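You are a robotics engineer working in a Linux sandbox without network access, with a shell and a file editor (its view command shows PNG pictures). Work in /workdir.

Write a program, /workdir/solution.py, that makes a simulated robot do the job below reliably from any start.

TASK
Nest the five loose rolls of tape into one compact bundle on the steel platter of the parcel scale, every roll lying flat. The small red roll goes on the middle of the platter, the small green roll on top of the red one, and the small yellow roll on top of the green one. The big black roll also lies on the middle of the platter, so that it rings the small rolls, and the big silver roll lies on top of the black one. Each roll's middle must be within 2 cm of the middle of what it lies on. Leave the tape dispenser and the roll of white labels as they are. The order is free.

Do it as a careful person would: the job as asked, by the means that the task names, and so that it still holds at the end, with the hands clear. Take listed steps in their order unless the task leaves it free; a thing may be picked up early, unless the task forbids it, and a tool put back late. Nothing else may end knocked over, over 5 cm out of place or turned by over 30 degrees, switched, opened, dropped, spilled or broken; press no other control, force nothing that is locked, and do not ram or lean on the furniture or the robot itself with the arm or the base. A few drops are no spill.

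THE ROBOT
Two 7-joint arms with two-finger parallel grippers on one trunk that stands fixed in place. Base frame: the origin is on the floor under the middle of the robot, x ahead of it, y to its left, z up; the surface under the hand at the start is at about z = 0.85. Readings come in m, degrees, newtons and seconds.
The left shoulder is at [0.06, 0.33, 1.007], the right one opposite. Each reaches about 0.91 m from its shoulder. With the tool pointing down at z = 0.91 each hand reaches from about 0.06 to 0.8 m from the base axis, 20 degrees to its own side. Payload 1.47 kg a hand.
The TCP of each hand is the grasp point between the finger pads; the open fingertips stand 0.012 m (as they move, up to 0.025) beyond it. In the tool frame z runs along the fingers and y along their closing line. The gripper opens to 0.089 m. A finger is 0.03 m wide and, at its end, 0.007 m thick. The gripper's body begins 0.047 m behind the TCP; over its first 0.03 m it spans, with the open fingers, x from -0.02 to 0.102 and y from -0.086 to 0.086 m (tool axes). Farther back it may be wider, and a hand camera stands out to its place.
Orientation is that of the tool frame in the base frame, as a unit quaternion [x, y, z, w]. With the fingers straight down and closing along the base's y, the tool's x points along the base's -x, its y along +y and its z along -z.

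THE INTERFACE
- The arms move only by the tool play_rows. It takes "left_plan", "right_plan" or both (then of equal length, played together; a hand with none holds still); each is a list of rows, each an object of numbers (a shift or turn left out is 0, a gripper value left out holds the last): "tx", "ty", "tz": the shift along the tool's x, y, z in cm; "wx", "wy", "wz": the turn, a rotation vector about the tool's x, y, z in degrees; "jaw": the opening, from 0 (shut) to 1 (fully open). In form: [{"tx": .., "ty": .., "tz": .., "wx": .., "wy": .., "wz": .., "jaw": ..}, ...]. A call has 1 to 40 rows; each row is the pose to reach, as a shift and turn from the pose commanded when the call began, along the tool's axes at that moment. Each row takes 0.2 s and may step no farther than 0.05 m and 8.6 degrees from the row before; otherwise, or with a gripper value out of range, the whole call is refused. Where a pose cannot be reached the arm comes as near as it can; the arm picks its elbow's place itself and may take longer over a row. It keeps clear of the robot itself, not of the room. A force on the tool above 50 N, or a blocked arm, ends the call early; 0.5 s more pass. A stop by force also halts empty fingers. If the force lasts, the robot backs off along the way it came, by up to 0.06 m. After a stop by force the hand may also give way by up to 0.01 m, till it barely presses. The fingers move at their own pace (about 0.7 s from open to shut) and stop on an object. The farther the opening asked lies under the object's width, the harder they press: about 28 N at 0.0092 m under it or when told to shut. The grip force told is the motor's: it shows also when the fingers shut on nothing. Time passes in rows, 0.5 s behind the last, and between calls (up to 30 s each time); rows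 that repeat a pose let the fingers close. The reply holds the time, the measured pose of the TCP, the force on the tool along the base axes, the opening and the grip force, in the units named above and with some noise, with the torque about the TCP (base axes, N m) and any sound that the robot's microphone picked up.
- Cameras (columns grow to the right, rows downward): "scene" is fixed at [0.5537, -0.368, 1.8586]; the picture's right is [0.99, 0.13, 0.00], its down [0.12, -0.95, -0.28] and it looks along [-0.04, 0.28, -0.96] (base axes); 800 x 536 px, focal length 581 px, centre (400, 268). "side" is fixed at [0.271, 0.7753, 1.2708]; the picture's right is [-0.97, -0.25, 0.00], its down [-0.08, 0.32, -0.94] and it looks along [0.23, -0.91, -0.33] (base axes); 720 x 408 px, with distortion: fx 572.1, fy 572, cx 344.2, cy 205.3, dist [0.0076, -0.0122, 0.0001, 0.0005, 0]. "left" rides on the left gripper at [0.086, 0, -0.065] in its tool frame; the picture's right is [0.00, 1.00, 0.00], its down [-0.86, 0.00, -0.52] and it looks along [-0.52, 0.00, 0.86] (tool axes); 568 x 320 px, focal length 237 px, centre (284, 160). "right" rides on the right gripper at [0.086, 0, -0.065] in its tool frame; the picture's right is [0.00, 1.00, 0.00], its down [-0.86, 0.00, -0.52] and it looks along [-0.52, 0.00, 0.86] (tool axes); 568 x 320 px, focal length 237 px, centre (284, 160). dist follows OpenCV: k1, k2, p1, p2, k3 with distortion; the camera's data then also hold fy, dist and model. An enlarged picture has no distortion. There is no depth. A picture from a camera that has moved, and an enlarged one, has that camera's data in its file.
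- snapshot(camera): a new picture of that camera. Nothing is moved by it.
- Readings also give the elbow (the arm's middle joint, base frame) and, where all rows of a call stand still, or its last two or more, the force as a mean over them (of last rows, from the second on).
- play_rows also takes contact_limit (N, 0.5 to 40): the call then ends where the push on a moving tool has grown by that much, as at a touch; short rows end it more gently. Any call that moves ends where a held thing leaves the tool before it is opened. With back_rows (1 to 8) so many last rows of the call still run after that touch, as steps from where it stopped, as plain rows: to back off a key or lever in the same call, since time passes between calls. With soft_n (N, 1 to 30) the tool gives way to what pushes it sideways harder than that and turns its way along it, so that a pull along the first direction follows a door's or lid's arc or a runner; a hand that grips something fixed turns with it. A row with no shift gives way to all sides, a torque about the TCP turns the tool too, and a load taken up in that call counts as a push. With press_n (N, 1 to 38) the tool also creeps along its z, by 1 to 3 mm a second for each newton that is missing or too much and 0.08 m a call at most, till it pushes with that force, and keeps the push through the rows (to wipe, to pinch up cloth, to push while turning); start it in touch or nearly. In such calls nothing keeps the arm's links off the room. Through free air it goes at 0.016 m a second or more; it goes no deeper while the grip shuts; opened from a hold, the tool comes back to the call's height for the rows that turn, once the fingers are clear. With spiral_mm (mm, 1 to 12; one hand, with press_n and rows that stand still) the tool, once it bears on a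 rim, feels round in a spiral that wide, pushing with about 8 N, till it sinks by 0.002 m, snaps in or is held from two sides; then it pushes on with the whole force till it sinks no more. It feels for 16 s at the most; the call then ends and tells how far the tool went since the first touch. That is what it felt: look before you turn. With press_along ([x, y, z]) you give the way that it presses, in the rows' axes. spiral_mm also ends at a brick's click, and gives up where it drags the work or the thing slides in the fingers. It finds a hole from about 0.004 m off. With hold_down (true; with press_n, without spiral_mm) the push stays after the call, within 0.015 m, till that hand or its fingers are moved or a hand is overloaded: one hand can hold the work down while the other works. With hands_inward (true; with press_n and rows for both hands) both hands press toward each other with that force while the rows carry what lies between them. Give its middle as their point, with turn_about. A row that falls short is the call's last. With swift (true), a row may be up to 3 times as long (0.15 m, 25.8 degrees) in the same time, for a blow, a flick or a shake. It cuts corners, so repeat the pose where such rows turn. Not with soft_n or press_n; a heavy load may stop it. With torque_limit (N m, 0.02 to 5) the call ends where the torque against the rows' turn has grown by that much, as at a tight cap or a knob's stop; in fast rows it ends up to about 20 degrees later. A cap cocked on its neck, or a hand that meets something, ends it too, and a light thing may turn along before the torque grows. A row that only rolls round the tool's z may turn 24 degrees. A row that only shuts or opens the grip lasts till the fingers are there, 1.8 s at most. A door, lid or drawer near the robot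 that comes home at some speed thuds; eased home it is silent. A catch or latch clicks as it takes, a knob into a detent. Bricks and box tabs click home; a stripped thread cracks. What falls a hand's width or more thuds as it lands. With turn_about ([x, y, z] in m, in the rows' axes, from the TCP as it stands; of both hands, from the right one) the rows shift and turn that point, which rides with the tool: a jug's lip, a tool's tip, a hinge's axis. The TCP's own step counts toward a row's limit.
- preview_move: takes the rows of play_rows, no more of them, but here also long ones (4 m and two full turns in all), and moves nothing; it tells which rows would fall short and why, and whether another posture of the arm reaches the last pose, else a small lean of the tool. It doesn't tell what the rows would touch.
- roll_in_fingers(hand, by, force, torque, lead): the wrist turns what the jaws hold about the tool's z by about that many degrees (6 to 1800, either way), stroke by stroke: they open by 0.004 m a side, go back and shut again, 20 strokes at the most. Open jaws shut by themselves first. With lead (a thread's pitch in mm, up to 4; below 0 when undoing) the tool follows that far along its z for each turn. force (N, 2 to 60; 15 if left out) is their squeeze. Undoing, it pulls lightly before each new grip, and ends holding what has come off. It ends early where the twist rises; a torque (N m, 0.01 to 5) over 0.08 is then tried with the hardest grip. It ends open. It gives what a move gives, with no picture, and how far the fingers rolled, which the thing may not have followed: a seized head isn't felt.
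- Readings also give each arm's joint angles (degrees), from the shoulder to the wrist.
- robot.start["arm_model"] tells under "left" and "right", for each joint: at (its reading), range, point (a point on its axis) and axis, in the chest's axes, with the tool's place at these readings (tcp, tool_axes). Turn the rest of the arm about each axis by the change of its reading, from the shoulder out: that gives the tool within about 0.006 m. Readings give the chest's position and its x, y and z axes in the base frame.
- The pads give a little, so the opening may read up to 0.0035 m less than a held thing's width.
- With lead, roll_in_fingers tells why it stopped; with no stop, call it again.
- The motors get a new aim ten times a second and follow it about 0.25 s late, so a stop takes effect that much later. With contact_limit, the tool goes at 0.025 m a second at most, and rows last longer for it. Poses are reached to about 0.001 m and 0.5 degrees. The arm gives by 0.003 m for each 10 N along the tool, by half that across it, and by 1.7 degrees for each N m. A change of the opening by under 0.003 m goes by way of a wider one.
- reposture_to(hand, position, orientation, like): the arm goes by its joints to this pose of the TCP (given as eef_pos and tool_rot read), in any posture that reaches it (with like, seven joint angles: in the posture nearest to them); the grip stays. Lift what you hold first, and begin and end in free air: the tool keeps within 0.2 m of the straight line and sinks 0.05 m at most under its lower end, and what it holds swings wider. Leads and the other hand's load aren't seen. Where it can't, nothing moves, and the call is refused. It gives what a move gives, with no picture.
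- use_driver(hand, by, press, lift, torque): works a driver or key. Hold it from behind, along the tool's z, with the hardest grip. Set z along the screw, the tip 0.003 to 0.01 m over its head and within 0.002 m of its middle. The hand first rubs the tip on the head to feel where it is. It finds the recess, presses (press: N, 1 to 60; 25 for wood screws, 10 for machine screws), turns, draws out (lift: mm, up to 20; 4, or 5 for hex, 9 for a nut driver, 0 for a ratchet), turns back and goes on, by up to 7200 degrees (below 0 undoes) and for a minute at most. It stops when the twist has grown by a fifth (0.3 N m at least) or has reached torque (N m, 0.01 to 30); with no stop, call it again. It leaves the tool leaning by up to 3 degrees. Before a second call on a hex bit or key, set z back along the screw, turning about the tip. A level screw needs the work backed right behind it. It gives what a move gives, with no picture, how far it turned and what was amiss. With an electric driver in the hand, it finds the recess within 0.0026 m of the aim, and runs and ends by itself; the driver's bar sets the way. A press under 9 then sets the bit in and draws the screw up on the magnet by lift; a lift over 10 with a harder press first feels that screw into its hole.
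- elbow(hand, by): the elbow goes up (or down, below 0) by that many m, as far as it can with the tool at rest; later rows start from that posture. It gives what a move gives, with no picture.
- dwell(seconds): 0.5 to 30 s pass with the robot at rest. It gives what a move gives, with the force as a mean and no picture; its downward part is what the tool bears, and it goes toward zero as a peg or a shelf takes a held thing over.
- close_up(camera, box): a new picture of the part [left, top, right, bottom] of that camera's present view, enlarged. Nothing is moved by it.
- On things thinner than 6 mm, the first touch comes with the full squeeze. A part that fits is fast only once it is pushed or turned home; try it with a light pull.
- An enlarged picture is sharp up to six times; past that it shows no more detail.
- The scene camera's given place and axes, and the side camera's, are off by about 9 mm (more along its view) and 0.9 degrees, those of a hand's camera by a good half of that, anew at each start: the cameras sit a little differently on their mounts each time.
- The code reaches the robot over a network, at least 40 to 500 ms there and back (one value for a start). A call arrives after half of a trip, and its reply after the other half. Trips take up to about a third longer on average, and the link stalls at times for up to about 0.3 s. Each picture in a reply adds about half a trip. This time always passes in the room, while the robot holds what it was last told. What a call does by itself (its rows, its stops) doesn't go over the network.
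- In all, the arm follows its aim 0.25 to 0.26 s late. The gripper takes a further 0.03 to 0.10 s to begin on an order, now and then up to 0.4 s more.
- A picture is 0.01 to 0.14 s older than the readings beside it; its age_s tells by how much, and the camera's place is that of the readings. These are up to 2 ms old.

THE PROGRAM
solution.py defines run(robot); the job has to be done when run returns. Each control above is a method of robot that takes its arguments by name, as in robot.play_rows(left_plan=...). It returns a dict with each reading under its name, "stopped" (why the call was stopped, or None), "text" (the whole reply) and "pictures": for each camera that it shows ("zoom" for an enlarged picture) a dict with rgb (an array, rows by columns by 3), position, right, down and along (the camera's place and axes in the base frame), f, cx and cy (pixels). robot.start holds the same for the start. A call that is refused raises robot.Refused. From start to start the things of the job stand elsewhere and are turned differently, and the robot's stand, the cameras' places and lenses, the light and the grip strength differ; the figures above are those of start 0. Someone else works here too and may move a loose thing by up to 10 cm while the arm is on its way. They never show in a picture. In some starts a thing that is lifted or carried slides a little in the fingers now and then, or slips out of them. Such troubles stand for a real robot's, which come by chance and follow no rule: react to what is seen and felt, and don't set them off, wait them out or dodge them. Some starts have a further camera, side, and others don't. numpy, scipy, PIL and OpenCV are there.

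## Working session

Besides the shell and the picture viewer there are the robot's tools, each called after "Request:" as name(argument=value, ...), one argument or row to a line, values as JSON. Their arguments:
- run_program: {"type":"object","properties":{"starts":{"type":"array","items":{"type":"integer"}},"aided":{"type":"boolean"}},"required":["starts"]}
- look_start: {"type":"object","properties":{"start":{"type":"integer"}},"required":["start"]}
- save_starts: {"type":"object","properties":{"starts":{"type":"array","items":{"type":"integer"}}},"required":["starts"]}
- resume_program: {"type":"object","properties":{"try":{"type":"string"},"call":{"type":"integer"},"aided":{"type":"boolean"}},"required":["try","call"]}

Start 0 reads:
t: 0.0
left_eef_pos: [0.3761, 0.1089, 1.0928]
left_tool_rot: [0.0, 1.0, 0.001, 0.0]
left_ft_force: [0.4, 0.0, -0.1]
left_wrist_torque: [-0.01, 0.01, 0.01]
left_width: 0.0885
left_finger_force: 0.1
left_joint angles: [45.4, -17.9, -8.5, 114.3, -2.7, 83.5, -142.4]
left_elbow: [0.0335, 0.3676, 1.3031]
right_eef_pos: [0.3547, -0.1653, 1.1219]
right_tool_rot: [-0.001, 1.0, 0.0, 0.0]
right_ft_force: [-0.3, 0.2, 0.5]
right_wrist_torque: [-0.03, 0.05, -0.02]
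right_width: 0.0886
right_finger_force: 0.2
right_joint angles: [68.5, -30.7, -27.5, 115.9, -13.7, 91.8, -136.1]
right_elbow: [0.0416, -0.4411, 1.2831]
chest position: [0.0, 0.0, 1.007]
chest axes: [[1.0, 0.0004, 0.0], [-0.0004, 1.0, 0.0], [0.0, 0.0, 1.0]]
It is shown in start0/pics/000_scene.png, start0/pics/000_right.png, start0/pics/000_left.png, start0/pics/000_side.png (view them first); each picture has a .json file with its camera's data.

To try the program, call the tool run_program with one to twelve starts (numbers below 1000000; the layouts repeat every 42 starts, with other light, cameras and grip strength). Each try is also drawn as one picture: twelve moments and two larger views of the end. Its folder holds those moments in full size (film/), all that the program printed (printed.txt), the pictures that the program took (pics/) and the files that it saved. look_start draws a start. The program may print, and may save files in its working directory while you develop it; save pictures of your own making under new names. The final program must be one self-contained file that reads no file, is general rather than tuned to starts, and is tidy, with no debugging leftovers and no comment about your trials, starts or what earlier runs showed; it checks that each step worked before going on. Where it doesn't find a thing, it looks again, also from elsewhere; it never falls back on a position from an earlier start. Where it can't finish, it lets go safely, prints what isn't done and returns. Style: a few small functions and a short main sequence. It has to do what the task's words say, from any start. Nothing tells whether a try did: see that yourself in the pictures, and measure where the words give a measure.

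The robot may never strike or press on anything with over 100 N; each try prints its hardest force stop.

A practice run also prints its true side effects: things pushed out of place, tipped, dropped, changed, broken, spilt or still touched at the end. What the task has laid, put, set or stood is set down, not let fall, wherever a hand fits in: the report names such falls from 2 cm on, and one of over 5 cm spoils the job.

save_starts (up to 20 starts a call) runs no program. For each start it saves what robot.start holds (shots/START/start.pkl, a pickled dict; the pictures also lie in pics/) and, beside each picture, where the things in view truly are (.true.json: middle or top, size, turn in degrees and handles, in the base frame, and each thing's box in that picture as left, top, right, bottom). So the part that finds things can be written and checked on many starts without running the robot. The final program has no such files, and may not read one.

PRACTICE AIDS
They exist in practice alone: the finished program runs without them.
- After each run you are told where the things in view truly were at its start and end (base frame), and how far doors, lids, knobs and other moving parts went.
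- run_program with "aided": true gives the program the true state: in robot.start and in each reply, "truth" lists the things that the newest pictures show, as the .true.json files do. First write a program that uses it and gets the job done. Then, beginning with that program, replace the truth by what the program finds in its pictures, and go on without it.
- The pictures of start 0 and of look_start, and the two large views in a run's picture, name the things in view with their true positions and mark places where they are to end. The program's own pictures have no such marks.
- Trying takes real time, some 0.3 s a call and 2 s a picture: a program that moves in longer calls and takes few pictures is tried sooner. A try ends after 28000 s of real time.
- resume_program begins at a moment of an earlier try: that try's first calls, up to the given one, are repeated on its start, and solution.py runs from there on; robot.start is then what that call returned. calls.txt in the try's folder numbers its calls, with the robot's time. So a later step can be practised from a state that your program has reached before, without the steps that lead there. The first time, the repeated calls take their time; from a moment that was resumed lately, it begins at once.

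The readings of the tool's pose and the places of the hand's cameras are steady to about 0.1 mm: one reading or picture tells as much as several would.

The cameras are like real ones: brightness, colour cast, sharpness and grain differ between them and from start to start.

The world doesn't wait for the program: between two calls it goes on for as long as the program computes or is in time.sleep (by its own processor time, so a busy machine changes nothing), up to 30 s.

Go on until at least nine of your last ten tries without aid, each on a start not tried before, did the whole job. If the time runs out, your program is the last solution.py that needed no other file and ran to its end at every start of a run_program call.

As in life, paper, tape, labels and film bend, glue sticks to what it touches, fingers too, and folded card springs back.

```bash
cd /workdir; ls -laR . | head -50; for f in start0/pics/*.json; do echo $f; cat $f; echo; done; nproc; free -g; python3 -c "import cv2, scipy, numpy; print(cv2.__version__, scipy.__version__, numpy.__version__)"; pip list 2>/dev/null
```

```text
.:
total 16
drwxr-xr-x  4 agent agent 4096 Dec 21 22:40 .
drwxr-xr-x 22 root  root  4096 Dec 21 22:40 ..
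drwxr-xr-x  2 agent agent 4096 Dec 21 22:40 pics
drwxr-xr-x  3 agent agent 4096 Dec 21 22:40 start0

./pics:
total 8
drwxr-xr-x 2 agent agent 4096 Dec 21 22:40 .
drwxr-xr-x 4 agent agent 4096 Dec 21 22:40 ..

./start0:
total 12
drwxr-xr-x 3 agent agent 4096 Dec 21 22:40 .
drwxr-xr-x 4 agent agent 4096 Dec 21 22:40 ..
drwxr-xr-x 2 agent agent 4096 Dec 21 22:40 pics

./start0/pics:
total 1356
drwxr-xr-x 2 agent agent   4096 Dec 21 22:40 .
drwxr-xr-x 3 agent agent   4096 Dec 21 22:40 ..
-rw-r--r-- 1 agent agent    195 Jan  1  1970 000_left.json
-rw-r--r-- 1 agent agent 229317 Jan  1  1970 000_left.png
-rw-r--r-- 1 agent agent    198 Jan  1  1970 000_right.json
-rw-r--r-- 1 agent agent 231977 Jan  1  1970 000_right.png
-rw-r--r-- 1 agent agent    197 Jan  1  1970 000_scene.json
-rw-r--r-- 1 agent agent 512081 Jan  1  1970 000_scene.png
-rw-r--r-- 1 agent agent    274 Jan  1  1970 000_side.json
-rw-r--r-- 1 agent agent 381465 Jan  1  1970 000_side.png
start0/pics/000_left.json
{"position": [0.2902, 0.1086, 1.1573], "right": [0.0005, 1.0, 0.0016], "down": [0.8553, -0.0012, 0.5182], "along": [0.5182, 0.0011, -0.8553], "f": 237.4, "cx": 284.0, "cy": 160.0, "age_s": 0.073}
start0/pics/000_right.json
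{"position": [0.2694, -0.1656, 1.1863], "right": [-0.0001, 1.0, -0.0001], "down": [0.8555, 0.0002, 0.5177], "along": [0.5177, -0.0001, -0.8555], "f": 237.4, "cx": 284.0, "cy": 160.0, "age_s": 0.082}
start0/pics/000_scene.json
{"position": [0.5537, -0.368, 1.8586], "right": [0.9919, 0.1267, 0.0], "down": [0.1217, -0.9526, -0.2788], "along": [-0.0353, 0.2766, -0.9603], "f": 581.3, "cx": 400.0, "cy": 268.0, "age_s": 0.071}
start0/pics/000_side.json
{"position": [0.271, 0.7753, 1.2708], "right": [-0.9694, -0.2455, 0.0], "down": [-0.082, 0.324, -0.9425], "along": [0.2314, -0.9137, -0.3342], "f": 572.1, "cx": 344.2, "cy": 205.3, "fy": 572.0, "dist": [0.0076, -0.0122, 0.0001, 0.0005, 0], "model": "radial", "age_s": 0.075}
2
               total        used        free      shared  buff/cache   available
Mem:               3           0           3           0           0           3
Swap:              0           0           0
4.12.0 1.16.1 2.3.5
```

View /workdir/start0/pics/000_scene.png

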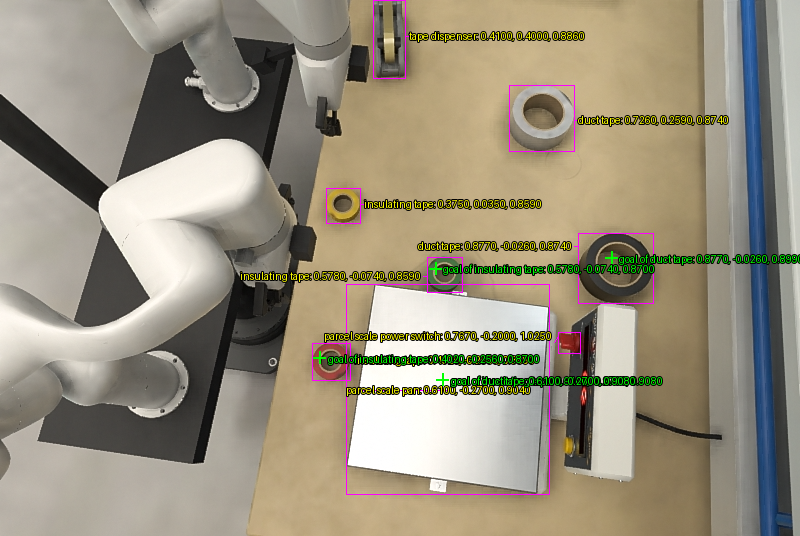

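View /workdir/start0/pics/000_right.png

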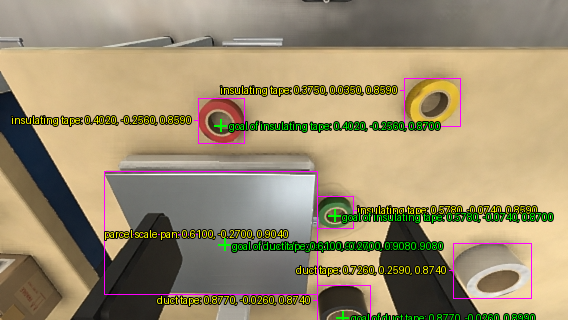

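View /workdir/start0/pics/000_left.png

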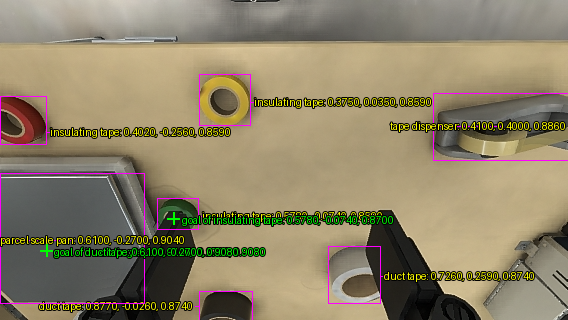

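View /workdir/start0/pics/000_side.png

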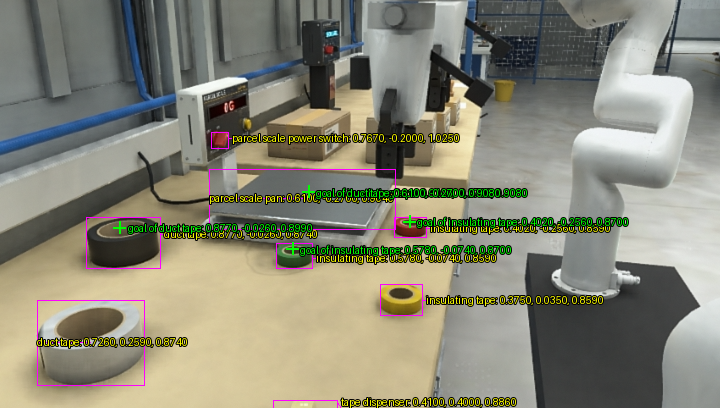

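Request:
save_starts(
  starts=[0,1,2,3,4,5,6,7,8,9,10,11,12,13,14,15,16,17,18,19],
)

```text
shots/0: start.pkl, pics/000_scene.true.json, pics/000_right.true.json, pics/000_left.true.json, pics/000_side.true.json
shots/1: start.pkl, pics/000_scene.true.json, pics/000_right.true.json, pics/000_left.true.json, pics/000_side.true.json
shots/2: start.pkl, pics/000_scene.true.json, pics/000_right.true.json, pics/000_left.true.json, pics/000_side.true.json
shots/3: start.pkl, pics/000_scene.true.json, pics/000_right.true.json, pics/000_left.true.json, pics/000_side.true.json
shots/4: start.pkl, pics/000_scene.true.json, pics/000_right.true.json, pics/000_left.true.json, pics/000_side.true.json
shots/5: start.pkl, pics/000_scene.true.json, pics/000_right.true.json, pics/000_left.true.json, pics/000_side.true.json
shots/6: start.pkl, pics/000_scene.true.json, pics/000_right.true.json, pics/000_left.true.json, pics/000_side.true.json
shots/7: start.pkl, pics/000_scene.true.json, pics/000_right.true.json, pics/000_left.true.json, pics/000_side.true.json
shots/8: start.pkl, pics/000_scene.true.json, pics/000_right.true.json, pics/000_left.true.json, pics/000_side.true.json
shots/9: start.pkl, pics/000_scene.true.json, pics/000_right.true.json, pics/000_left.true.json, pics/000_side.true.json
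shots/10: start.pkl, pics/000_scene.true.json, pics/000_right.true.json, pics/000_left.true.json, pics/000_side.true.json
shots/11: start.pkl, pics/000_scene.true.json, pics/000_right.true.json, pics/000_left.true.json, pics/000_side.true.json
shots/12: start.pkl, pics/000_scene.true.json, pics/000_right.true.json, pics/000_left.true.json, pics/000_side.true.json
shots/13: start.pkl, pics/000_scene.true.json, pics/000_right.true.json, pics/000_left.true.json, pics/000_side.true.json
shots/14: start.pkl, pics/000_scene.true.json, pics/000_right.true.json, pics/000_left.true.json, pics/000_side.true.json
shots/15: start.pkl, pics/000_scene.true.json, pics/000_right.true.json, pics/000_left.true.json, pics/000_side.true.json
shots/16: start.pkl, pics/000_scene.true.json, pics/000_right.true.json, pics/000_left.true.json, pics/000_side.true.json
shots/17: start.pkl, pics/000_scene.true.json, pics/000_right.true.json, pics/000_left.true.json, pics/000_side.true.json
shots/18: start.pkl, pics/000_scene.true.json, pics/000_right.true.json, pics/000_left.true.json, pics/000_side.true.json
shots/19: start.pkl, pics/000_scene.true.json, pics/000_right.true.json, pics/000_left.true.json, pics/000_side.true.json
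```

```bash
cd /workdir; ls shots/0 shots/0/pics; cat shots/0/pics/000_scene.true.json; echo; cat shots/0/pics/000_side.true.json; python3 -c "
import pickle
d=pickle.load(open('shots/0/start.pkl','rb'))
for k,v in d.items():
    if k=='pictures':
        for c,p in v.items(): print(c,{a:(b if a!='rgb' else b.shape) for a,b in p.items()})
    else: print(k,repr(v))
"
```

```text
shots/0:
pics
start.pkl

shots/0/pics:
000_left.json
000_left.png
000_left.true.json
000_right.json
000_right.png
000_right.true.json
000_scene.json
000_scene.png
000_scene.true.json
000_side.json
000_side.png
000_side.true.json
{"time_s": 0.0, "things": [{"name": "insulating tape", "centre": [0.402, -0.256, 0.859], "size": [0.062, 0.062, 0.019], "yaw": 118.0, "tilt": 0, "foot_top_z": [0.85, 0.869], "box": [312, 343, 350, 380]}, {"name": "parcel scale platter", "top": [0.61, -0.27, 0.908], "size": [0.29, 0.29], "yaw": -90.0}, {"name": "insulating tape", "centre": [0.578, -0.074, 0.859], "size": [0.062, 0.062, 0.019], "yaw": -50.0, "tilt": 0, "foot_top_z": [0.85, 0.869], "box": [427, 257, 462, 292]}, {"name": "duct tape", "centre": [0.877, -0.026, 0.874], "size": [0.115, 0.115, 0.048], "yaw": 142.0, "tilt": 0, "foot_top_z": [0.85, 0.898], "box": [578, 233, 653, 303]}, {"name": "insulating tape", "centre": [0.375, 0.035, 0.859], "size": [0.062, 0.062, 0.019], "yaw": 48.0, "tilt": 0, "foot_top_z": [0.85, 0.869], "box": [326, 188, 360, 223]}, {"name": "duct tape", "centre": [0.726, 0.259, 0.874], "size": [0.115, 0.115, 0.048], "yaw": 130.0, "tilt": 0, "foot_top_z": [0.85, 0.898], "box": [509, 85, 574, 151]}, {"name": "parcel scale pan", "centre": [0.61, -0.27, 0.904], "moves": "slides", "axis": [0.0, 0.0, -1.0], "now": -0.0, "shut_open": [-0.002, 0.012], "box": [346, 284, 549, 494]}, {"name": "tape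 dispenser", "centre": [0.41, 0.4, 0.886], "size": [0.15, 0.058, 0.072], "yaw": -80.0, "tilt": 0, "foot_top_z": [0.85, 0.922], "box": [373, 0, 405, 78]}, {"name": "parcel scale power switch", "centre": [0.767, -0.2, 1.025], "handles": [[0.76, -0.2, 1.025]], "moves": "turns", "axis": [1.0, 0.0, 0.0], "pivot": [0.778, -0.2, 1.025], "now": 90.0, "shut_open": [0.0, 90.0], "box": [558, 332, 580, 353]}]}
{"time_s": 0.0, "things": [{"name": "insulating tape", "centre": [0.402, -0.256, 0.859], "size": [0.062, 0.062, 0.019], "yaw": 118.0, "tilt": 0, "foot_top_z": [0.85, 0.869], "box": [394, 217, 426, 237]}, {"name": "parcel scale platter", "top": [0.61, -0.27, 0.908], "size": [0.29, 0.29], "yaw": -90.0}, {"name": "insulating tape", "centre": [0.578, -0.074, 0.859], "size": [0.062, 0.062, 0.019], "yaw": -50.0, "tilt": 0, "foot_top_z": [0.85, 0.869], "box": [276, 243, 312, 268]}, {"name": "duct tape", "centre": [0.877, -0.026, 0.874], "size": [0.115, 0.115, 0.048], "yaw": 142.0, "tilt": 0, "foot_top_z": [0.85, 0.898], "box": [86, 217, 160, 268]}, {"name": "insulating tape", "centre": [0.375, 0.035, 0.859], "size": [0.062, 0.062, 0.019], "yaw": 48.0, "tilt": 0, "foot_top_z": [0.85, 0.869], "box": [380, 284, 422, 315]}, {"name": "duct tape", "centre": [0.726, 0.259, 0.874], "size": [0.115, 0.115, 0.048], "yaw": 130.0, "tilt": 0, "foot_top_z": [0.85, 0.898], "box": [37, 300, 144, 385]}, {"name": "parcel scale pan", "centre": [0.61, -0.27, 0.904], "moves": "slides", "axis": [0.0, 0.0, -1.0], "now": -0.0, "shut_open": [-0.002, 0.012], "box": [209, 169, 395, 229]}, {"name": "tape dispenser", "centre": [0.41, 0.4, 0.886], "size": [0.15, 0.058, 0.072], "yaw": -80.0, "tilt": 0, "foot_top_z": [0.85, 0.922], "box": [273, 400, 337, 422]}, {"name": "parcel scale power switch", "centre": [0.767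, -0.2, 1.025], "handles": [[0.76, -0.2, 1.025]], "moves": "turns", "axis": [1.0, 0.0, 0.0], "pivot": [0.778, -0.2, 1.025], "now": 90.0, "shut_open": [0.0, 90.0], "box": [211, 132, 228, 148]}]}stopped None
text 't: 0.0\nleft_eef_pos: [0.3761, 0.1089, 1.0928]\nleft_tool_rot: [0.0, 1.0, 0.001, 0.0]\nleft_ft_force: [0.4, 0.0, -0.1]\nleft_wrist_torque: [-0.01, 0.01, 0.01]\nleft_width: 0.0885\nleft_finger_force: 0.1\nleft_joint angles: [45.4, -17.9, -8.5, 114.3, -2.7, 83.5, -142.4]\nleft_elbow: [0.0335, 0.3676, 1.3031]\nright_eef_pos: [0.3547, -0.1653, 1.1219]\nright_tool_rot: [-0.001, 1.0, 0.0, 0.0]\nright_ft_force: [-0.3, 0.2, 0.5]\nright_wrist_torque: [-0.03, 0.05, -0.02]\nright_width: 0.0886\nright_finger_force: 0.2\nright_joint angles: [68.5, -30.7, -27.5, 115.9, -13.7, 91.8, -136.1]\nright_elbow: [0.0416, -0.4411, 1.2831]\nchest position: [0.0, 0.0, 1.007]\nchest axes: [[1.0, 0.0004, 0.0], [-0.0004, 1.0, 0.0], [0.0, 0.0, 1.0]]'
t 0.0
left_eef_pos [0.3761, 0.1089, 1.0928]
left_tool_rot [0.0, 1.0, 0.001, 0.0]
left_ft_force [0.4, 0.0, -0.1]
left_wrist_torque [-0.01, 0.01, 0.01]
left_width 0.0885
left_finger_force 0.1
left_joint angles [45.4, -17.9, -8.5, 114.3, -2.7, 83.5, -142.4]
left_elbow [0.0335, 0.3676, 1.3031]
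right_eef_pos [0.3547, -0.1653, 1.1219]
right_tool_rot [-0.001, 1.0, 0.0, 0.0]
right_ft_force [-0.3, 0.2, 0.5]
right_wrist_torque [-0.03, 0.05, -0.02]
right_width 0.0886
right_finger_force 0.2
right_joint angles [68.5, -30.7, -27.5, 115.9, -13.7, 91.8, -136.1]
right_elbow [0.0416, -0.4411, 1.2831]
chest position [0.0, 0.0, 1.007]
chest axes [[1.0, 0.0004, 0.0], [-0.0004, 1.0, 0.0], [0.0, 0.0, 1.0]]
scene {'position': array([ 0.5537, -0.368 ,  1.8586]), 'right': array([0.9919, 0.1267, 0.    ]), 'down': array([ 0.1217, -0.9526, -0.2788]), 'along': array([-0.0353,  0.2766, -0.9603]), 'f': 581.3, 'cx': 400.0, 'cy': 268.0, 'age_s': 0.071, 'rgb': (536, 800, 3)}
right {'position': array([ 0.2694, -0.1656,  1.1863]), 'right': array([-1.e-04,  1.e+00, -1.e-04]), 'down': array([8.555e-01, 2.000e-04, 5.177e-01]), 'along': array([ 5.177e-01, -1.000e-04, -8.555e-01]), 'f': 237.4, 'cx': 284.0, 'cy': 160.0, 'age_s': 0.082, 'rgb': (320, 568, 3)}
left {'position': array([0.2902, 0.1086, 1.1573]), 'right': array([5.0e-04, 1.0e+00, 1.6e-03]), 'down': array([ 0.8553, -0.0012,  0.5182]), 'along': array([ 0.5182,  0.0011, -0.8553]), 'f': 237.4, 'cx': 284.0, 'cy': 160.0, 'age_s': 0.073, 'rgb': (320, 568, 3)}
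side {'position': array([0.271 , 0.7753, 1.2708]), 'right': array([-0.9694, -0.2455,  0.    ]), 'down': array([-0.082 ,  0.324 , -0.9425]), 'along': array([ 0.2314, -0.9137, -0.3342]), 'f': 572.1, 'cx': 344.2, 'cy': 205.3, 'fy': 572.0, 'dist': array([ 0.0076, -0.0122,  0.0001,  0.0005,  0.    ]), 'model': 'radial', 'age_s': 0.075, 'rgb': (408, 720, 3)}
arm_model {'left': {'at': [45.36, -17.94, -8.52, 114.29, -2.72, 83.51, -142.43], 'range': [[-175.0, 175.0], [-116.0, 118.0], [-175.0, 175.0], [-3.0, 181.0], [-175.0, 175.0], [-95.0, 178.0], [-175.0, 175.0]], 'point': [[0.06, 0.33, 0.0], [0.06, 0.33, 0.0], [-0.0034, 0.3942, 0.2787], [0.0368, 0.3645, 0.2947], [0.3158, 0.1546, 0.3327], [0.3158, 0.1546, 0.3327], [0.3761, 0.1085, 0.2357]], 'axis': [[0.0, 0.0, -1.0], [0.7116, 0.7026, 0.0], [0.2165, -0.2192, -0.9514], [0.6046, 0.7952, -0.0457], [-0.7877, 0.6055, 0.1137], [0.6095, 0.7928, 0.0016], [-0.0004, -0.0016, 1.0]], 'slides': [False, False, False, False, False, False, False], 'tcp': [0.3761, 0.1087, 0.0859], 'tool_axes': [[-1.0, -0.0002, -0.0004], [-0.0002, 1.0, 0.0016], [0.0004, 0.0016, -1.0]]}, 'right': {'at': [68.49, -30.74, -27.52, 115.91, -13.66, 91.83, -136.12], 'range': [[-175.0, 175.0], [-116.0, 118.0], [-175.0, 175.0], [-3.0, 181.0], [-175.0, 175.0], [-95.0, 178.0], [-175.0, 175.0]], 'point': [[0.06, -0.33, 0.0], [0.06, -0.33, 0.0], [0.0051, -0.4693, 0.2518], [0.0423, -0.441, 0.2756], [0.2999, -0.2184, 0.3619], [0.2999, -0.2184, 0.3619], [0.3547, -0.1657, 0.2649]], 'axis': [[0.0, 0.0, 1.0], [-0.9303, 0.3667, 0.0], [-0.1874, -0.4755, 0.8595], [-0.6794, 0.6948, 0.2362], [0.7201, 0.6932, 0.0321], [-0.6935, 0.7204, 0.0001], [0.0, 0.0002, -1.0]], 'slides': [False, False, False, False, False, False, False], 'tcp': [0.3547, -0.1657, 0.1151], 'tool_axes': [[-1.0, -0.0005,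 0.0], [-0.0005, 1.0, 0.0002], [0.0, 0.0002, -1.0]]}}
```

```bash
cd /workdir; cat > tbl.py <<'E'
import json,glob,pickle,sys
import numpy as np
def truth(s):
    th=[]
    for f in glob.glob(f'shots/{s}/pics/000_*.true.json'):
        for t in json.load(open(f))['things']:
            t=dict(t); t.pop('box',None)
            if t not in th: th.append(t)
    return th
if __name__=='__main__':
  for s in sorted(int(p.split('/')[1]) for p in glob.glob('shots/*')):
    d=pickle.load(open(f'shots/{s}/start.pkl','rb'))
    print(s,list(d['pictures']),d['left_eef_pos'],d['right_eef_pos'],d['chest position'],d['chest axes'][0], np.round(d['pictures']['scene']['position'],2), d['pictures']['scene']['f'], d['pictures']['left']['f'])
    for t in sorted(truth(s),key=lambda t:t['name']):
        if 'pan' in t['name'][-3:]: continue
        print('    ',t['name'],t.get('centre',t.get('top')),t.get('size'),t.get('yaw'),t.get('tilt'),t.get('foot_top_z'))
E
python3 tbl.py
python3 -c "
import cv2,numpy as np
for k in range(0,20,4):
    ims=[cv2.imread(f'shots/{s}/pics/000_scene.png') for s in range(k,k+4)]
    ims=[cv2.resize(i,(800,536)) for i in ims]
    cv2.imwrite(f'pics/m{k}.png',np.vstack([np.hstack(ims[:2]),np.hstack(ims[2:])]))
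"
```

```text
0 ['scene', 'right', 'left', 'side'] [0.3761, 0.1089, 1.0928] [0.3547, -0.1653, 1.1219] [0.0, 0.0, 1.007] [1.0, 0.0004, 0.0] [ 0.55 -0.37  1.86] 581.3 237.4
     duct tape [0.877, -0.026, 0.874] [0.115, 0.115, 0.048] 142.0 0 [0.85, 0.898]
     duct tape [0.726, 0.259, 0.874] [0.115, 0.115, 0.048] 130.0 0 [0.85, 0.898]
     insulating tape [0.402, -0.256, 0.859] [0.062, 0.062, 0.019] 118.0 0 [0.85, 0.869]
     insulating tape [0.578, -0.074, 0.859] [0.062, 0.062, 0.019] -50.0 0 [0.85, 0.869]
     insulating tape [0.375, 0.035, 0.859] [0.062, 0.062, 0.019] 48.0 0 [0.85, 0.869]
     parcel scale platter [0.61, -0.27, 0.908] [0.29, 0.29] -90.0 None None
     parcel scale power switch [0.767, -0.2, 1.025] None None None None
     tape dispenser [0.41, 0.4, 0.886] [0.15, 0.058, 0.072] -80.0 0 [0.85, 0.922]
1 ['scene', 'right', 'left', 'side'] [0.4316, 0.3631, 1.1281] [0.3916, -0.0106, 1.152] [0.0002, 0.0, 1.007] [1.0, 0.0, 0.0] [0.78 0.06 2.  ] 556.1 237.4
     drive hub [0.49, 0.65, 0.869] [0.072, 0.072, 0.038] 90.0 0 [0.85, 0.888]
     duct tape [0.908, 0.253, 0.874] [0.115, 0.115, 0.048] 14.0 0 [0.85, 0.898]
     duct tape [0.771, 0.553, 0.874] [0.115, 0.115, 0.048] 8.0 0 [0.85, 0.898]
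     insulating tape [0.457, 0.19, 0.859] [0.062, 0.062, 0.019] -145.0 0 [0.85, 0.869]
     insulating tape [0.78, 0.159, 0.859] [0.062, 0.062, 0.019] 72.0 0 [0.85, 0.869]
     insulating tape [0.509, 0.292, 0.859] [0.062, 0.062, 0.019] 48.0 0 [0.85, 0.869]
     parcel scale platter [0.71, -0.17, 0.908] [0.29, 0.29] -90.0 None None
     tape dispenser [0.51, 0.5, 0.886] [0.15, 0.058, 0.072] -80.0 0 [0.85, 0.922]
2 ['scene', 'right', 'left', 'side'] [0.3076, 0.2424, 1.1898] [0.3774, -0.1044, 1.1071] [-0.0001, 0.0, 1.0071] [1.0, 0.0, 0.0] [0.61 0.06 1.98] 529.1 237.4
     duct tape [0.633, 0.039, 0.874] [0.115, 0.115, 0.048] -157.0 0 [0.85, 0.898]
     duct tape [0.744, 0.391, 0.874] [0.115, 0.115, 0.048] -154.0 0 [0.85, 0.898]
     insulating tape [0.42, -0.064, 0.859] [0.062, 0.062, 0.019] 25.0 0 [0.85, 0.869]
     insulating tape [0.51, 0.182, 0.859] [0.062, 0.062, 0.019] 37.0 0 [0.85, 0.869]
     insulating tape [0.396, 0.28, 0.859] [0.062, 0.062, 0.019] -157.0 0 [0.85, 0.869]
     parcel scale platter [0.66, -0.17, 0.908] [0.29, 0.29] -90.0 None None
     parcel scale power switch [0.817, -0.1, 1.025] None None None None
     tape dispenser [0.46, 0.5, 0.886] [0.15, 0.058, 0.072] -80.0 0 [0.85, 0.922]
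3 ['scene', 'right', 'left', 'side'] [0.4506, 0.261, 1.1437] [0.3796, -0.0966, 1.1268] [0.0001, 0.0, 1.007] [1.0, 0.0004, 0.0] [0.74 0.13 1.94] 517.4 237.4
     drive hub [0.44, 0.6, 0.869] [0.072, 0.072, 0.038] 90.0 0 [0.85, 0.888]
     duct tape [0.8, 0.179, 0.874] [0.115, 0.115, 0.048] -60.0 0 [0.85, 0.898]
     duct tape [0.796, 0.358, 0.874] [0.115, 0.115, 0.048] -114.0 0 [0.85, 0.898]
     insulating tape [0.461, -0.075, 0.859] [0.062, 0.062, 0.019] 125.0 0 [0.85, 0.869]
     insulating tape [0.494, 0.096, 0.859] [0.062, 0.062, 0.019] 123.0 0 [0.85, 0.869]
     insulating tape [0.605, 0.355, 0.859] [0.062, 0.062, 0.019] -131.0 0 [0.85, 0.869]
     parcel scale platter [0.66, -0.22, 0.908] [0.29, 0.29] -90.0 None None
     tape dispenser [0.46, 0.45, 0.886] [0.15, 0.058, 0.072] -80.0 0 [0.85, 0.922]
4 ['scene', 'right', 'left', 'side'] [0.3297, 0.211, 1.1314] [0.3808, -0.0912, 1.0931] [0.0001, 0.0, 1.007] [1.0, 0.0, 0.0] [0.78 0.13 1.87] 506.9 237.4
     duct tape [0.825, 0.043, 0.874] [0.115, 0.115, 0.048] 4.0 0 [0.85, 0.898]
     duct tape [0.918, 0.302, 0.874] [0.115, 0.115, 0.048] 159.0 0 [0.85, 0.898]
     insulating tape [0.618, 0.088, 0.859] [0.062, 0.062, 0.019] 62.0 0 [0.85, 0.869]
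     insulating tape [0.443, 0.198, 0.859] [0.062, 0.062, 0.019] 12.0 0 [0.85, 0.869]
     insulating tape [0.659, 0.346, 0.859] [0.062, 0.062, 0.019] 90.0 0 [0.85, 0.869]
     parcel scale platter [0.71, -0.17, 0.908] [0.29, 0.29] -90.0 None None
     tape dispenser [0.51, 0.5, 0.886] [0.15, 0.058, 0.072] -80.0 0 [0.85, 0.922]
5 ['scene', 'right', 'left', 'side'] [0.3751, 0.1126, 1.1866] [0.3437, -0.1872, 1.1161] [-0.0, -0.0, 1.007] [1.0, 0.0004, 0.0] [ 0.62 -0.16  1.96] 458.4 237.4
     duct tape [0.834, -0.045, 0.874] [0.115, 0.115, 0.048] 173.0 0 [0.85, 0.898]
     duct tape [0.635, 0.236, 0.874] [0.115, 0.115, 0.048] -164.0 0 [0.85, 0.898]
     insulating tape [0.435, -0.181, 0.859] [0.062, 0.062, 0.019] -178.0 0 [0.85, 0.869]
     insulating tape [0.541, -0.042, 0.859] [0.062, 0.062, 0.019] 60.0 0 [0.85, 0.869]
     insulating tape [0.438, -0.011, 0.859] [0.062, 0.062, 0.019] 110.0 0 [0.85, 0.869]
     parcel scale platter [0.71, -0.27, 0.908] [0.29, 0.29] -90.0 None None
6 ['scene', 'right', 'left', 'side'] [0.3357, 0.3189, 1.1206] [0.3859, -0.067, 1.1486] [0.0, 0.0002, 1.0071] [1.0, 0.0, 0.0] [0.6  0.37 2.3 ] 659.9 237.4
     drive hub [0.39, 0.65, 0.869] [0.072, 0.072, 0.038] 90.0 0 [0.85, 0.888]
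     duct tape [0.68, 0.234, 0.874] [0.115, 0.115, 0.048] -11.0 0 [0.85, 0.898]
     duct tape [0.759, 0.435, 0.874] [0.115, 0.115, 0.048] -33.0 0 [0.85, 0.898]
     insulating tape [0.369, -0.048, 0.859] [0.062, 0.062, 0.019] 179.0 0 [0.85, 0.869]
     insulating tape [0.44, 0.156, 0.859] [0.062, 0.062, 0.019] -44.0 0 [0.85, 0.869]
     insulating tape [0.356, 0.293, 0.859] [0.062, 0.062, 0.019] 126.0 0 [0.85, 0.869]
     parcel scale platter [0.61, -0.17, 0.908] [0.29, 0.29] -90.0 None None
     parcel scale power switch [0.767, -0.1, 1.025] None None None None
     parcel scale tare button [0.772, -0.245, 1.025] None None None None
     tape dispenser [0.41, 0.5, 0.886] [0.15, 0.058, 0.072] -80.0 0 [0.85, 0.922]
7 ['scene', 'right', 'left', 'side'] [0.3307, 0.2096, 1.1739] [0.3733, -0.1183, 1.1508] [0.0, -0.0001, 1.0071] [1.0, 0.0, 0.0] [0.74 0.13 1.93] 635.9 237.4
     duct tape [0.756, 0.035, 0.874] [0.115, 0.115, 0.048] -90.0 0 [0.85, 0.898]
     duct tape [0.579, 0.351, 0.874] [0.115, 0.115, 0.048] 33.0 0 [0.85, 0.898]
     insulating tape [0.557, -0.012, 0.859] [0.062, 0.062, 0.019] -26.0 0 [0.85, 0.869]
     insulating tape [0.34, 0.174, 0.859] [0.062, 0.062, 0.019] 104.0 0 [0.85, 0.869]
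     insulating tape [0.508, 0.078, 0.859] [0.062, 0.062, 0.019] -172.0 0 [0.85, 0.869]
     parcel scale platter [0.61, -0.27, 0.908] [0.29, 0.29] -90.0 None None
     parcel scale power switch [0.767, -0.2, 1.025] None None None None
     tape dispenser [0.41, 0.4, 0.886] [0.15, 0.058, 0.072] -80.0 0 [0.85, 0.922]
8 ['scene', 'right', 'left', 'side'] [0.3619, 0.1498, 1.1758] [0.3598, -0.1541, 1.1915] [0.0, 0.0002, 1.007] [1.0, 0.0004, 0.0] [ 0.63 -0.09  1.95] 491.4 237.4
     duct tape [0.726, 0.167, 0.874] [0.115, 0.115, 0.048] 138.0 0 [0.85, 0.898]
     duct tape [0.676, 0.352, 0.874] [0.115, 0.115, 0.048] 175.0 0 [0.85, 0.898]
     insulating tape [0.387, -0.231, 0.859] [0.062, 0.062, 0.019] 87.0 0 [0.85, 0.869]
     insulating tape [0.549, 0.02, 0.859] [0.062, 0.062, 0.019] 99.0 0 [0.85, 0.869]
     insulating tape [0.583, 0.113, 0.859] [0.062, 0.062, 0.019] -42.0 0 [0.85, 0.869]
     parcel scale platter [0.61, -0.22, 0.908] [0.29, 0.29] -90.0 None None
     parcel scale power switch [0.767, -0.15, 1.025] None None None None
     tape dispenser [0.41, 0.45, 0.886] [0.15, 0.058, 0.072] -80.0 0 [0.85, 0.922]
9 ['scene', 'right', 'left', 'side'] [0.3344, 0.2039, 1.1272] [0.3835, -0.5656, 1.1381] [-0.0, 0.0, 1.0071] [1.0, 0.0, 0.0] [ 0.7  -0.11  2.04] 549.9 237.4
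     carton [0.56, -0.85, 0.915] [0.24, 0.18, 0.13] -87.0 0 [0.85, 0.98]
     drive hub [0.44, 0.55, 0.869] [0.072, 0.072, 0.038] 90.0 0 [0.85, 0.888]
     duct tape [0.764, 0.155, 0.874] [0.115, 0.115, 0.048] -26.0 0 [0.85, 0.898]
     duct tape [0.86, 0.381, 0.874] [0.115, 0.115, 0.048] 55.0 0 [0.85, 0.898]
     insulating tape [0.663, -0.084, 0.859] [0.062, 0.062, 0.019] 26.0 0 [0.85, 0.869]
     insulating tape [0.39, 0.171, 0.859] [0.062, 0.062, 0.019] 164.0 0 [0.85, 0.869]
     insulating tape [0.55, 0.055, 0.859] [0.062, 0.062, 0.019] 69.0 0 [0.85, 0.869]
     parcel scale platter [0.66, -0.27, 0.908] [0.29, 0.29] -90.0 None None
     tape dispenser [0.46, 0.4, 0.886] [0.15, 0.058, 0.072] -80.0 0 [0.85, 0.922]
10 ['scene', 'right', 'left', 'side'] [0.3029, 0.2483, 1.174] [0.382, -0.0861, 1.1816] [0.0, -0.0001, 1.007] [1.0, 0.0, 0.0] [0.46 0.24 1.99] 556.1 237.4
     duct tape [0.795, 0.218, 0.874] [0.115, 0.115, 0.048] -168.0 0 [0.85, 0.898]
     duct tape [0.719, 0.433, 0.874] [0.115, 0.115, 0.048] 109.0 0 [0.85, 0.898]
     insulating tape [0.404, 0.099, 0.859] [0.062, 0.062, 0.019] -8.0 0 [0.85, 0.869]
     insulating tape [0.677, 0.026, 0.859] [0.062, 0.062, 0.019] 46.0 0 [0.85, 0.869]
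     insulating tape [0.525, 0.286, 0.859] [0.062, 0.062, 0.019] -22.0 0 [0.85, 0.869]
     parcel scale platter [0.66, -0.22, 0.908] [0.29, 0.29] -90.0 None None
     tape dispenser [0.46, 0.45, 0.886] [0.15, 0.058, 0.072] -80.0 0 [0.85, 0.922]
11 ['scene', 'right', 'left', 'side'] [0.3938, 0.2429, 1.0982] [0.3796, -0.0957, 1.1547] [-0.0, -0.0001, 1.0068] [1.0, 0.0, 0.0] [ 0.66 -0.02  1.98] 590.0 237.4
     drive hub [0.39, 0.6, 0.869] [0.072, 0.072, 0.038] 90.0 0 [0.85, 0.888]
     duct tape [0.782, 0.285, 0.874] [0.115, 0.115, 0.048] -131.0 0 [0.85, 0.898]
     duct tape [0.558, 0.469, 0.874] [0.115, 0.115, 0.048] 170.0 0 [0.85, 0.898]
     insulating tape [0.62, -0.004, 0.859] [0.062, 0.062, 0.019] -180.0 0 [0.85, 0.869]
     insulating tape [0.477, -0.017, 0.859] [0.062, 0.062, 0.019] -156.0 0 [0.85, 0.869]
     insulating tape [0.425, 0.085, 0.859] [0.062, 0.062, 0.019] -75.0 0 [0.85, 0.869]
     parcel scale platter [0.61, -0.22, 0.908] [0.29, 0.29] -90.0 None None
     parcel scale power switch [0.767, -0.15, 1.025] None None None None
     tape dispenser [0.41, 0.45, 0.886] [0.15, 0.058, 0.072] -80.0 0 [0.85, 0.922]
12 ['scene', 'right', 'left', 'side'] [0.3518, 0.1716, 1.1726] [0.3751, -0.1127, 1.0956] [-0.0001, 0.0, 1.0071] [1.0, 0.0004, 0.0] [0.5  0.3  1.93] 596.9 237.4
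     duct tape [0.816, 0.042, 0.874] [0.115, 0.115, 0.048] -146.0 0 [0.85, 0.898]
     duct tape [0.823, 0.322, 0.874] [0.115, 0.115, 0.048] -153.0 0 [0.85, 0.898]
     insulating tape [0.514, -0.162, 0.859] [0.062, 0.062, 0.019] -98.0 0 [0.85, 0.869]
     insulating tape [0.659, 0.167, 0.859] [0.062, 0.062, 0.019] -21.0 0 [0.85, 0.869]
     insulating tape [0.45, 0.198, 0.859] [0.062, 0.062, 0.019] -166.0 0 [0.85, 0.869]
     parcel scale platter [0.71, -0.22, 0.908] [0.29, 0.29] -90.0 None None
     tape dispenser [0.51, 0.45, 0.886] [0.15, 0.058, 0.072] -80.0 0 [0.85, 0.922]
13 ['scene', 'right', 'left', 'side'] [0.3783, 0.2666, 1.0938] [0.3774, -0.1043, 1.1564] [0.0001, 0.0001, 1.007] [1.0, 0.0, 0.0] [0.56 0.04 1.94] 475.4 237.4
     duct tape [0.763, 0.266, 0.874] [0.115, 0.115, 0.048] 94.0 0 [0.85, 0.898]
     duct tape [0.548, 0.24, 0.874] [0.115, 0.115, 0.048] 107.0 0 [0.85, 0.898]
     insulating tape [0.396, -0.123, 0.859] [0.062, 0.062, 0.019] 28.0 0 [0.85, 0.869]
     insulating tape [0.549, 0.02, 0.859] [0.062, 0.062, 0.019] -71.0 0 [0.85, 0.869]
     insulating tape [0.384, 0.292, 0.859] [0.062, 0.062, 0.019] -95.0 0 [0.85, 0.869]
     parcel scale platter [0.66, -0.17, 0.908] [0.29, 0.29] -90.0 None None
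     tape dispenser [0.46, 0.5, 0.886] [0.15, 0.058, 0.072] -80.0 0 [0.85, 0.922]
14 ['scene', 'right', 'left', 'side'] [0.3112, 0.2376, 1.1631] [0.4576, -0.0684, 1.1486] [-0.0002, 0.0001, 1.007] [1.0, 0.0, 0.0] [ 0.61 -0.14  1.98] 530.4 237.4
     duct tape [0.677, 0.068, 0.874] [0.115, 0.115, 0.048] -173.0 0 [0.85, 0.898]
     duct tape [0.7, 0.446, 0.874] [0.115, 0.115, 0.048] -167.0 0 [0.85, 0.898]
     insulating tape [0.388, 0.333, 0.859] [0.062, 0.062, 0.019] 161.0 0 [0.85, 0.869]
     insulating tape [0.49, 0.315, 0.859] [0.062, 0.062, 0.019] 19.0 0 [0.85, 0.869]
     insulating tape [0.62, 0.239, 0.859] [0.062, 0.062, 0.019] -34.0 0 [0.85, 0.869]
     parcel scale platter [0.66, -0.17, 0.908] [0.29, 0.29] -90.0 None None
     parcel scale power switch [0.817, -0.1, 1.025] None None None None
     parcel scale tare button [0.822, -0.245, 1.025] None None None None
     tape dispenser [0.46, 0.5, 0.886] [0.15, 0.058, 0.072] -80.0 0 [0.85, 0.922]
15 ['scene', 'right', 'left', 'side'] [0.3739, 0.3685, 1.1814] [0.3914, -0.0139, 1.1646] [0.0, 0.0002, 1.0071] [1.0, 0.0, 0.0] [0.82 0.27 1.97] 537.6 237.4
     drive hub [0.44, 0.65, 0.869] [0.072, 0.072, 0.038] 90.0 0 [0.85, 0.888]
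     duct tape [0.798, 0.053, 0.874] [0.115, 0.115, 0.048] -65.0 0 [0.85, 0.898]
     duct tape [0.751, 0.53, 0.874] [0.115, 0.115, 0.048] 28.0 0 [0.85, 0.898]
     insulating tape [0.406, 0.347, 0.859] [0.062, 0.062, 0.019] -11.0 0 [0.85, 0.869]
     insulating tape [0.443, 0.26, 0.859] [0.062, 0.062, 0.019] -176.0 0 [0.85, 0.869]
     insulating tape [0.526, 0.362, 0.859] [0.062, 0.062, 0.019] -16.0 0 [0.85, 0.869]
     parcel scale platter [0.66, -0.17, 0.908] [0.29, 0.29] -90.0 None None
     tape dispenser [0.46, 0.5, 0.886] [0.15, 0.058, 0.072] -80.0 0 [0.85, 0.922]
16 ['scene', 'right', 'left', 'side'] [0.3739, 0.117, 1.0937] [0.3552, -0.1649, 1.1201] [-0.0, -0.0001, 1.0071] [1.0, 0.0004, 0.0] [0.65 0.25 1.88] 490.5 237.4
     duct tape [0.755, 0.071, 0.874] [0.115, 0.115, 0.048] -154.0 0 [0.85, 0.898]
     duct tape [0.558, 0.294, 0.874] [0.115, 0.115, 0.048] 71.0 0 [0.85, 0.898]
     insulating tape [0.323, -0.365, 0.859] [0.062, 0.062, 0.019] -159.0 0 [0.85, 0.869]
     insulating tape [0.349, 0.186, 0.859] [0.062, 0.062, 0.019] 129.0 0 [0.85, 0.869]
     insulating tape [0.242, -0.052, 0.859] [0.062, 0.062, 0.019] -17.0 0 [0.85, 0.869]
     parcel scale platter [0.51, -0.27, 0.908] [0.29, 0.29] -90.0 None None
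     parcel scale power switch [0.667, -0.2, 1.025] None None None None
     parcel scale tare button [0.672, -0.345, 1.025] None None None None
     tape dispenser [0.31, 0.4, 0.886] [0.15, 0.058, 0.072] -80.0 0 [0.85, 0.922]
17 ['scene', 'right', 'left', 'side'] [0.3672, 0.2817, 1.157] [0.3899, -0.0357, 1.1808] [-0.0002, 0.0001, 1.0069] [1.0, 0.0, 0.0] [ 0.71 -0.06  2.  ] 628.8 237.4
     drive hub [0.39, 0.6, 0.869] [0.072, 0.072, 0.038] 90.0 0 [0.85, 0.888]
     duct tape [0.64, 0.18, 0.874] [0.115, 0.115, 0.048] 176.0 0 [0.85, 0.898]
     duct tape [0.577, 0.496, 0.874] [0.115, 0.115, 0.048] 172.0 0 [0.85, 0.898]
     insulating tape [0.351, 0.004, 0.859] [0.062, 0.062, 0.019] -169.0 0 [0.85, 0.869]
     insulating tape [0.632, 0.028, 0.859] [0.062, 0.062, 0.019] 127.0 0 [0.85, 0.869]
     insulating tape [0.517, 0.189, 0.859] [0.062, 0.062, 0.019] 165.0 0 [0.85, 0.869]
     parcel scale platter [0.61, -0.22, 0.908] [0.29, 0.29] -90.0 None None
     parcel scale power switch [0.767, -0.15, 1.025] None None None None
     tape dispenser [0.41, 0.45, 0.886] [0.15, 0.058, 0.072] -80.0 0 [0.85, 0.922]
18 ['scene', 'right', 'left', 'side'] [0.41, 0.2144, 1.1454] [0.3566, -0.1615, 1.1768] [-0.0002, -0.0001, 1.0069] [1.0, 0.0004, 0.0] [ 0.81 -0.26  1.86] 512.4 237.4
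     duct tape [0.884, -0.003, 0.874] [0.115, 0.115, 0.048] 171.0 0 [0.85, 0.898]
     duct tape [0.806, 0.369, 0.874] [0.115, 0.115, 0.048] 47.0 0 [0.85, 0.898]
     insulating tape [0.567, 0.14, 0.859] [0.062, 0.062, 0.019] 57.0 0 [0.85, 0.869]
     insulating tape [0.395, 0.031, 0.859] [0.062, 0.062, 0.019] -101.0 0 [0.85, 0.869]
     insulating tape [0.567, -0.025, 0.859] [0.062, 0.062, 0.019] 39.0 0 [0.85, 0.869]
     parcel scale platter [0.66, -0.22, 0.908] [0.29, 0.29] -90.0 None None
     tape dispenser [0.46, 0.45, 0.886] [0.15, 0.058, 0.072] -80.0 0 [0.85, 0.922]
19 ['scene', 'right', 'left', 'side'] [0.3559, 0.1633, 1.143] [0.3452, -0.1851, 1.1585] [-0.0001, -0.0001, 1.0068] [1.0, 0.0004, 0.0] [ 0.7  -0.24  1.94] 503.5 237.4
     duct tape [0.58, -0.064, 0.874] [0.115, 0.115, 0.048] -165.0 0 [0.85, 0.898]
     duct tape [0.605, 0.312, 0.874] [0.115, 0.115, 0.048] -96.0 0 [0.85, 0.898]
     insulating tape [0.441, -0.073, 0.859] [0.062, 0.062, 0.019] -48.0 0 [0.85, 0.869]
     insulating tape [0.713, -0.02, 0.859] [0.062, 0.062, 0.019] -33.0 0 [0.85, 0.869]
     insulating tape [0.527, 0.171, 0.859] [0.062, 0.062, 0.019] 31.0 0 [0.85, 0.869]
     parcel scale platter [0.66, -0.27, 0.908] [0.29, 0.29] -90.0 None None
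     tape dispenser [0.46, 0.4, 0.886] [0.15, 0.058, 0.072] -80.0 0 [0.85, 0.922]
```

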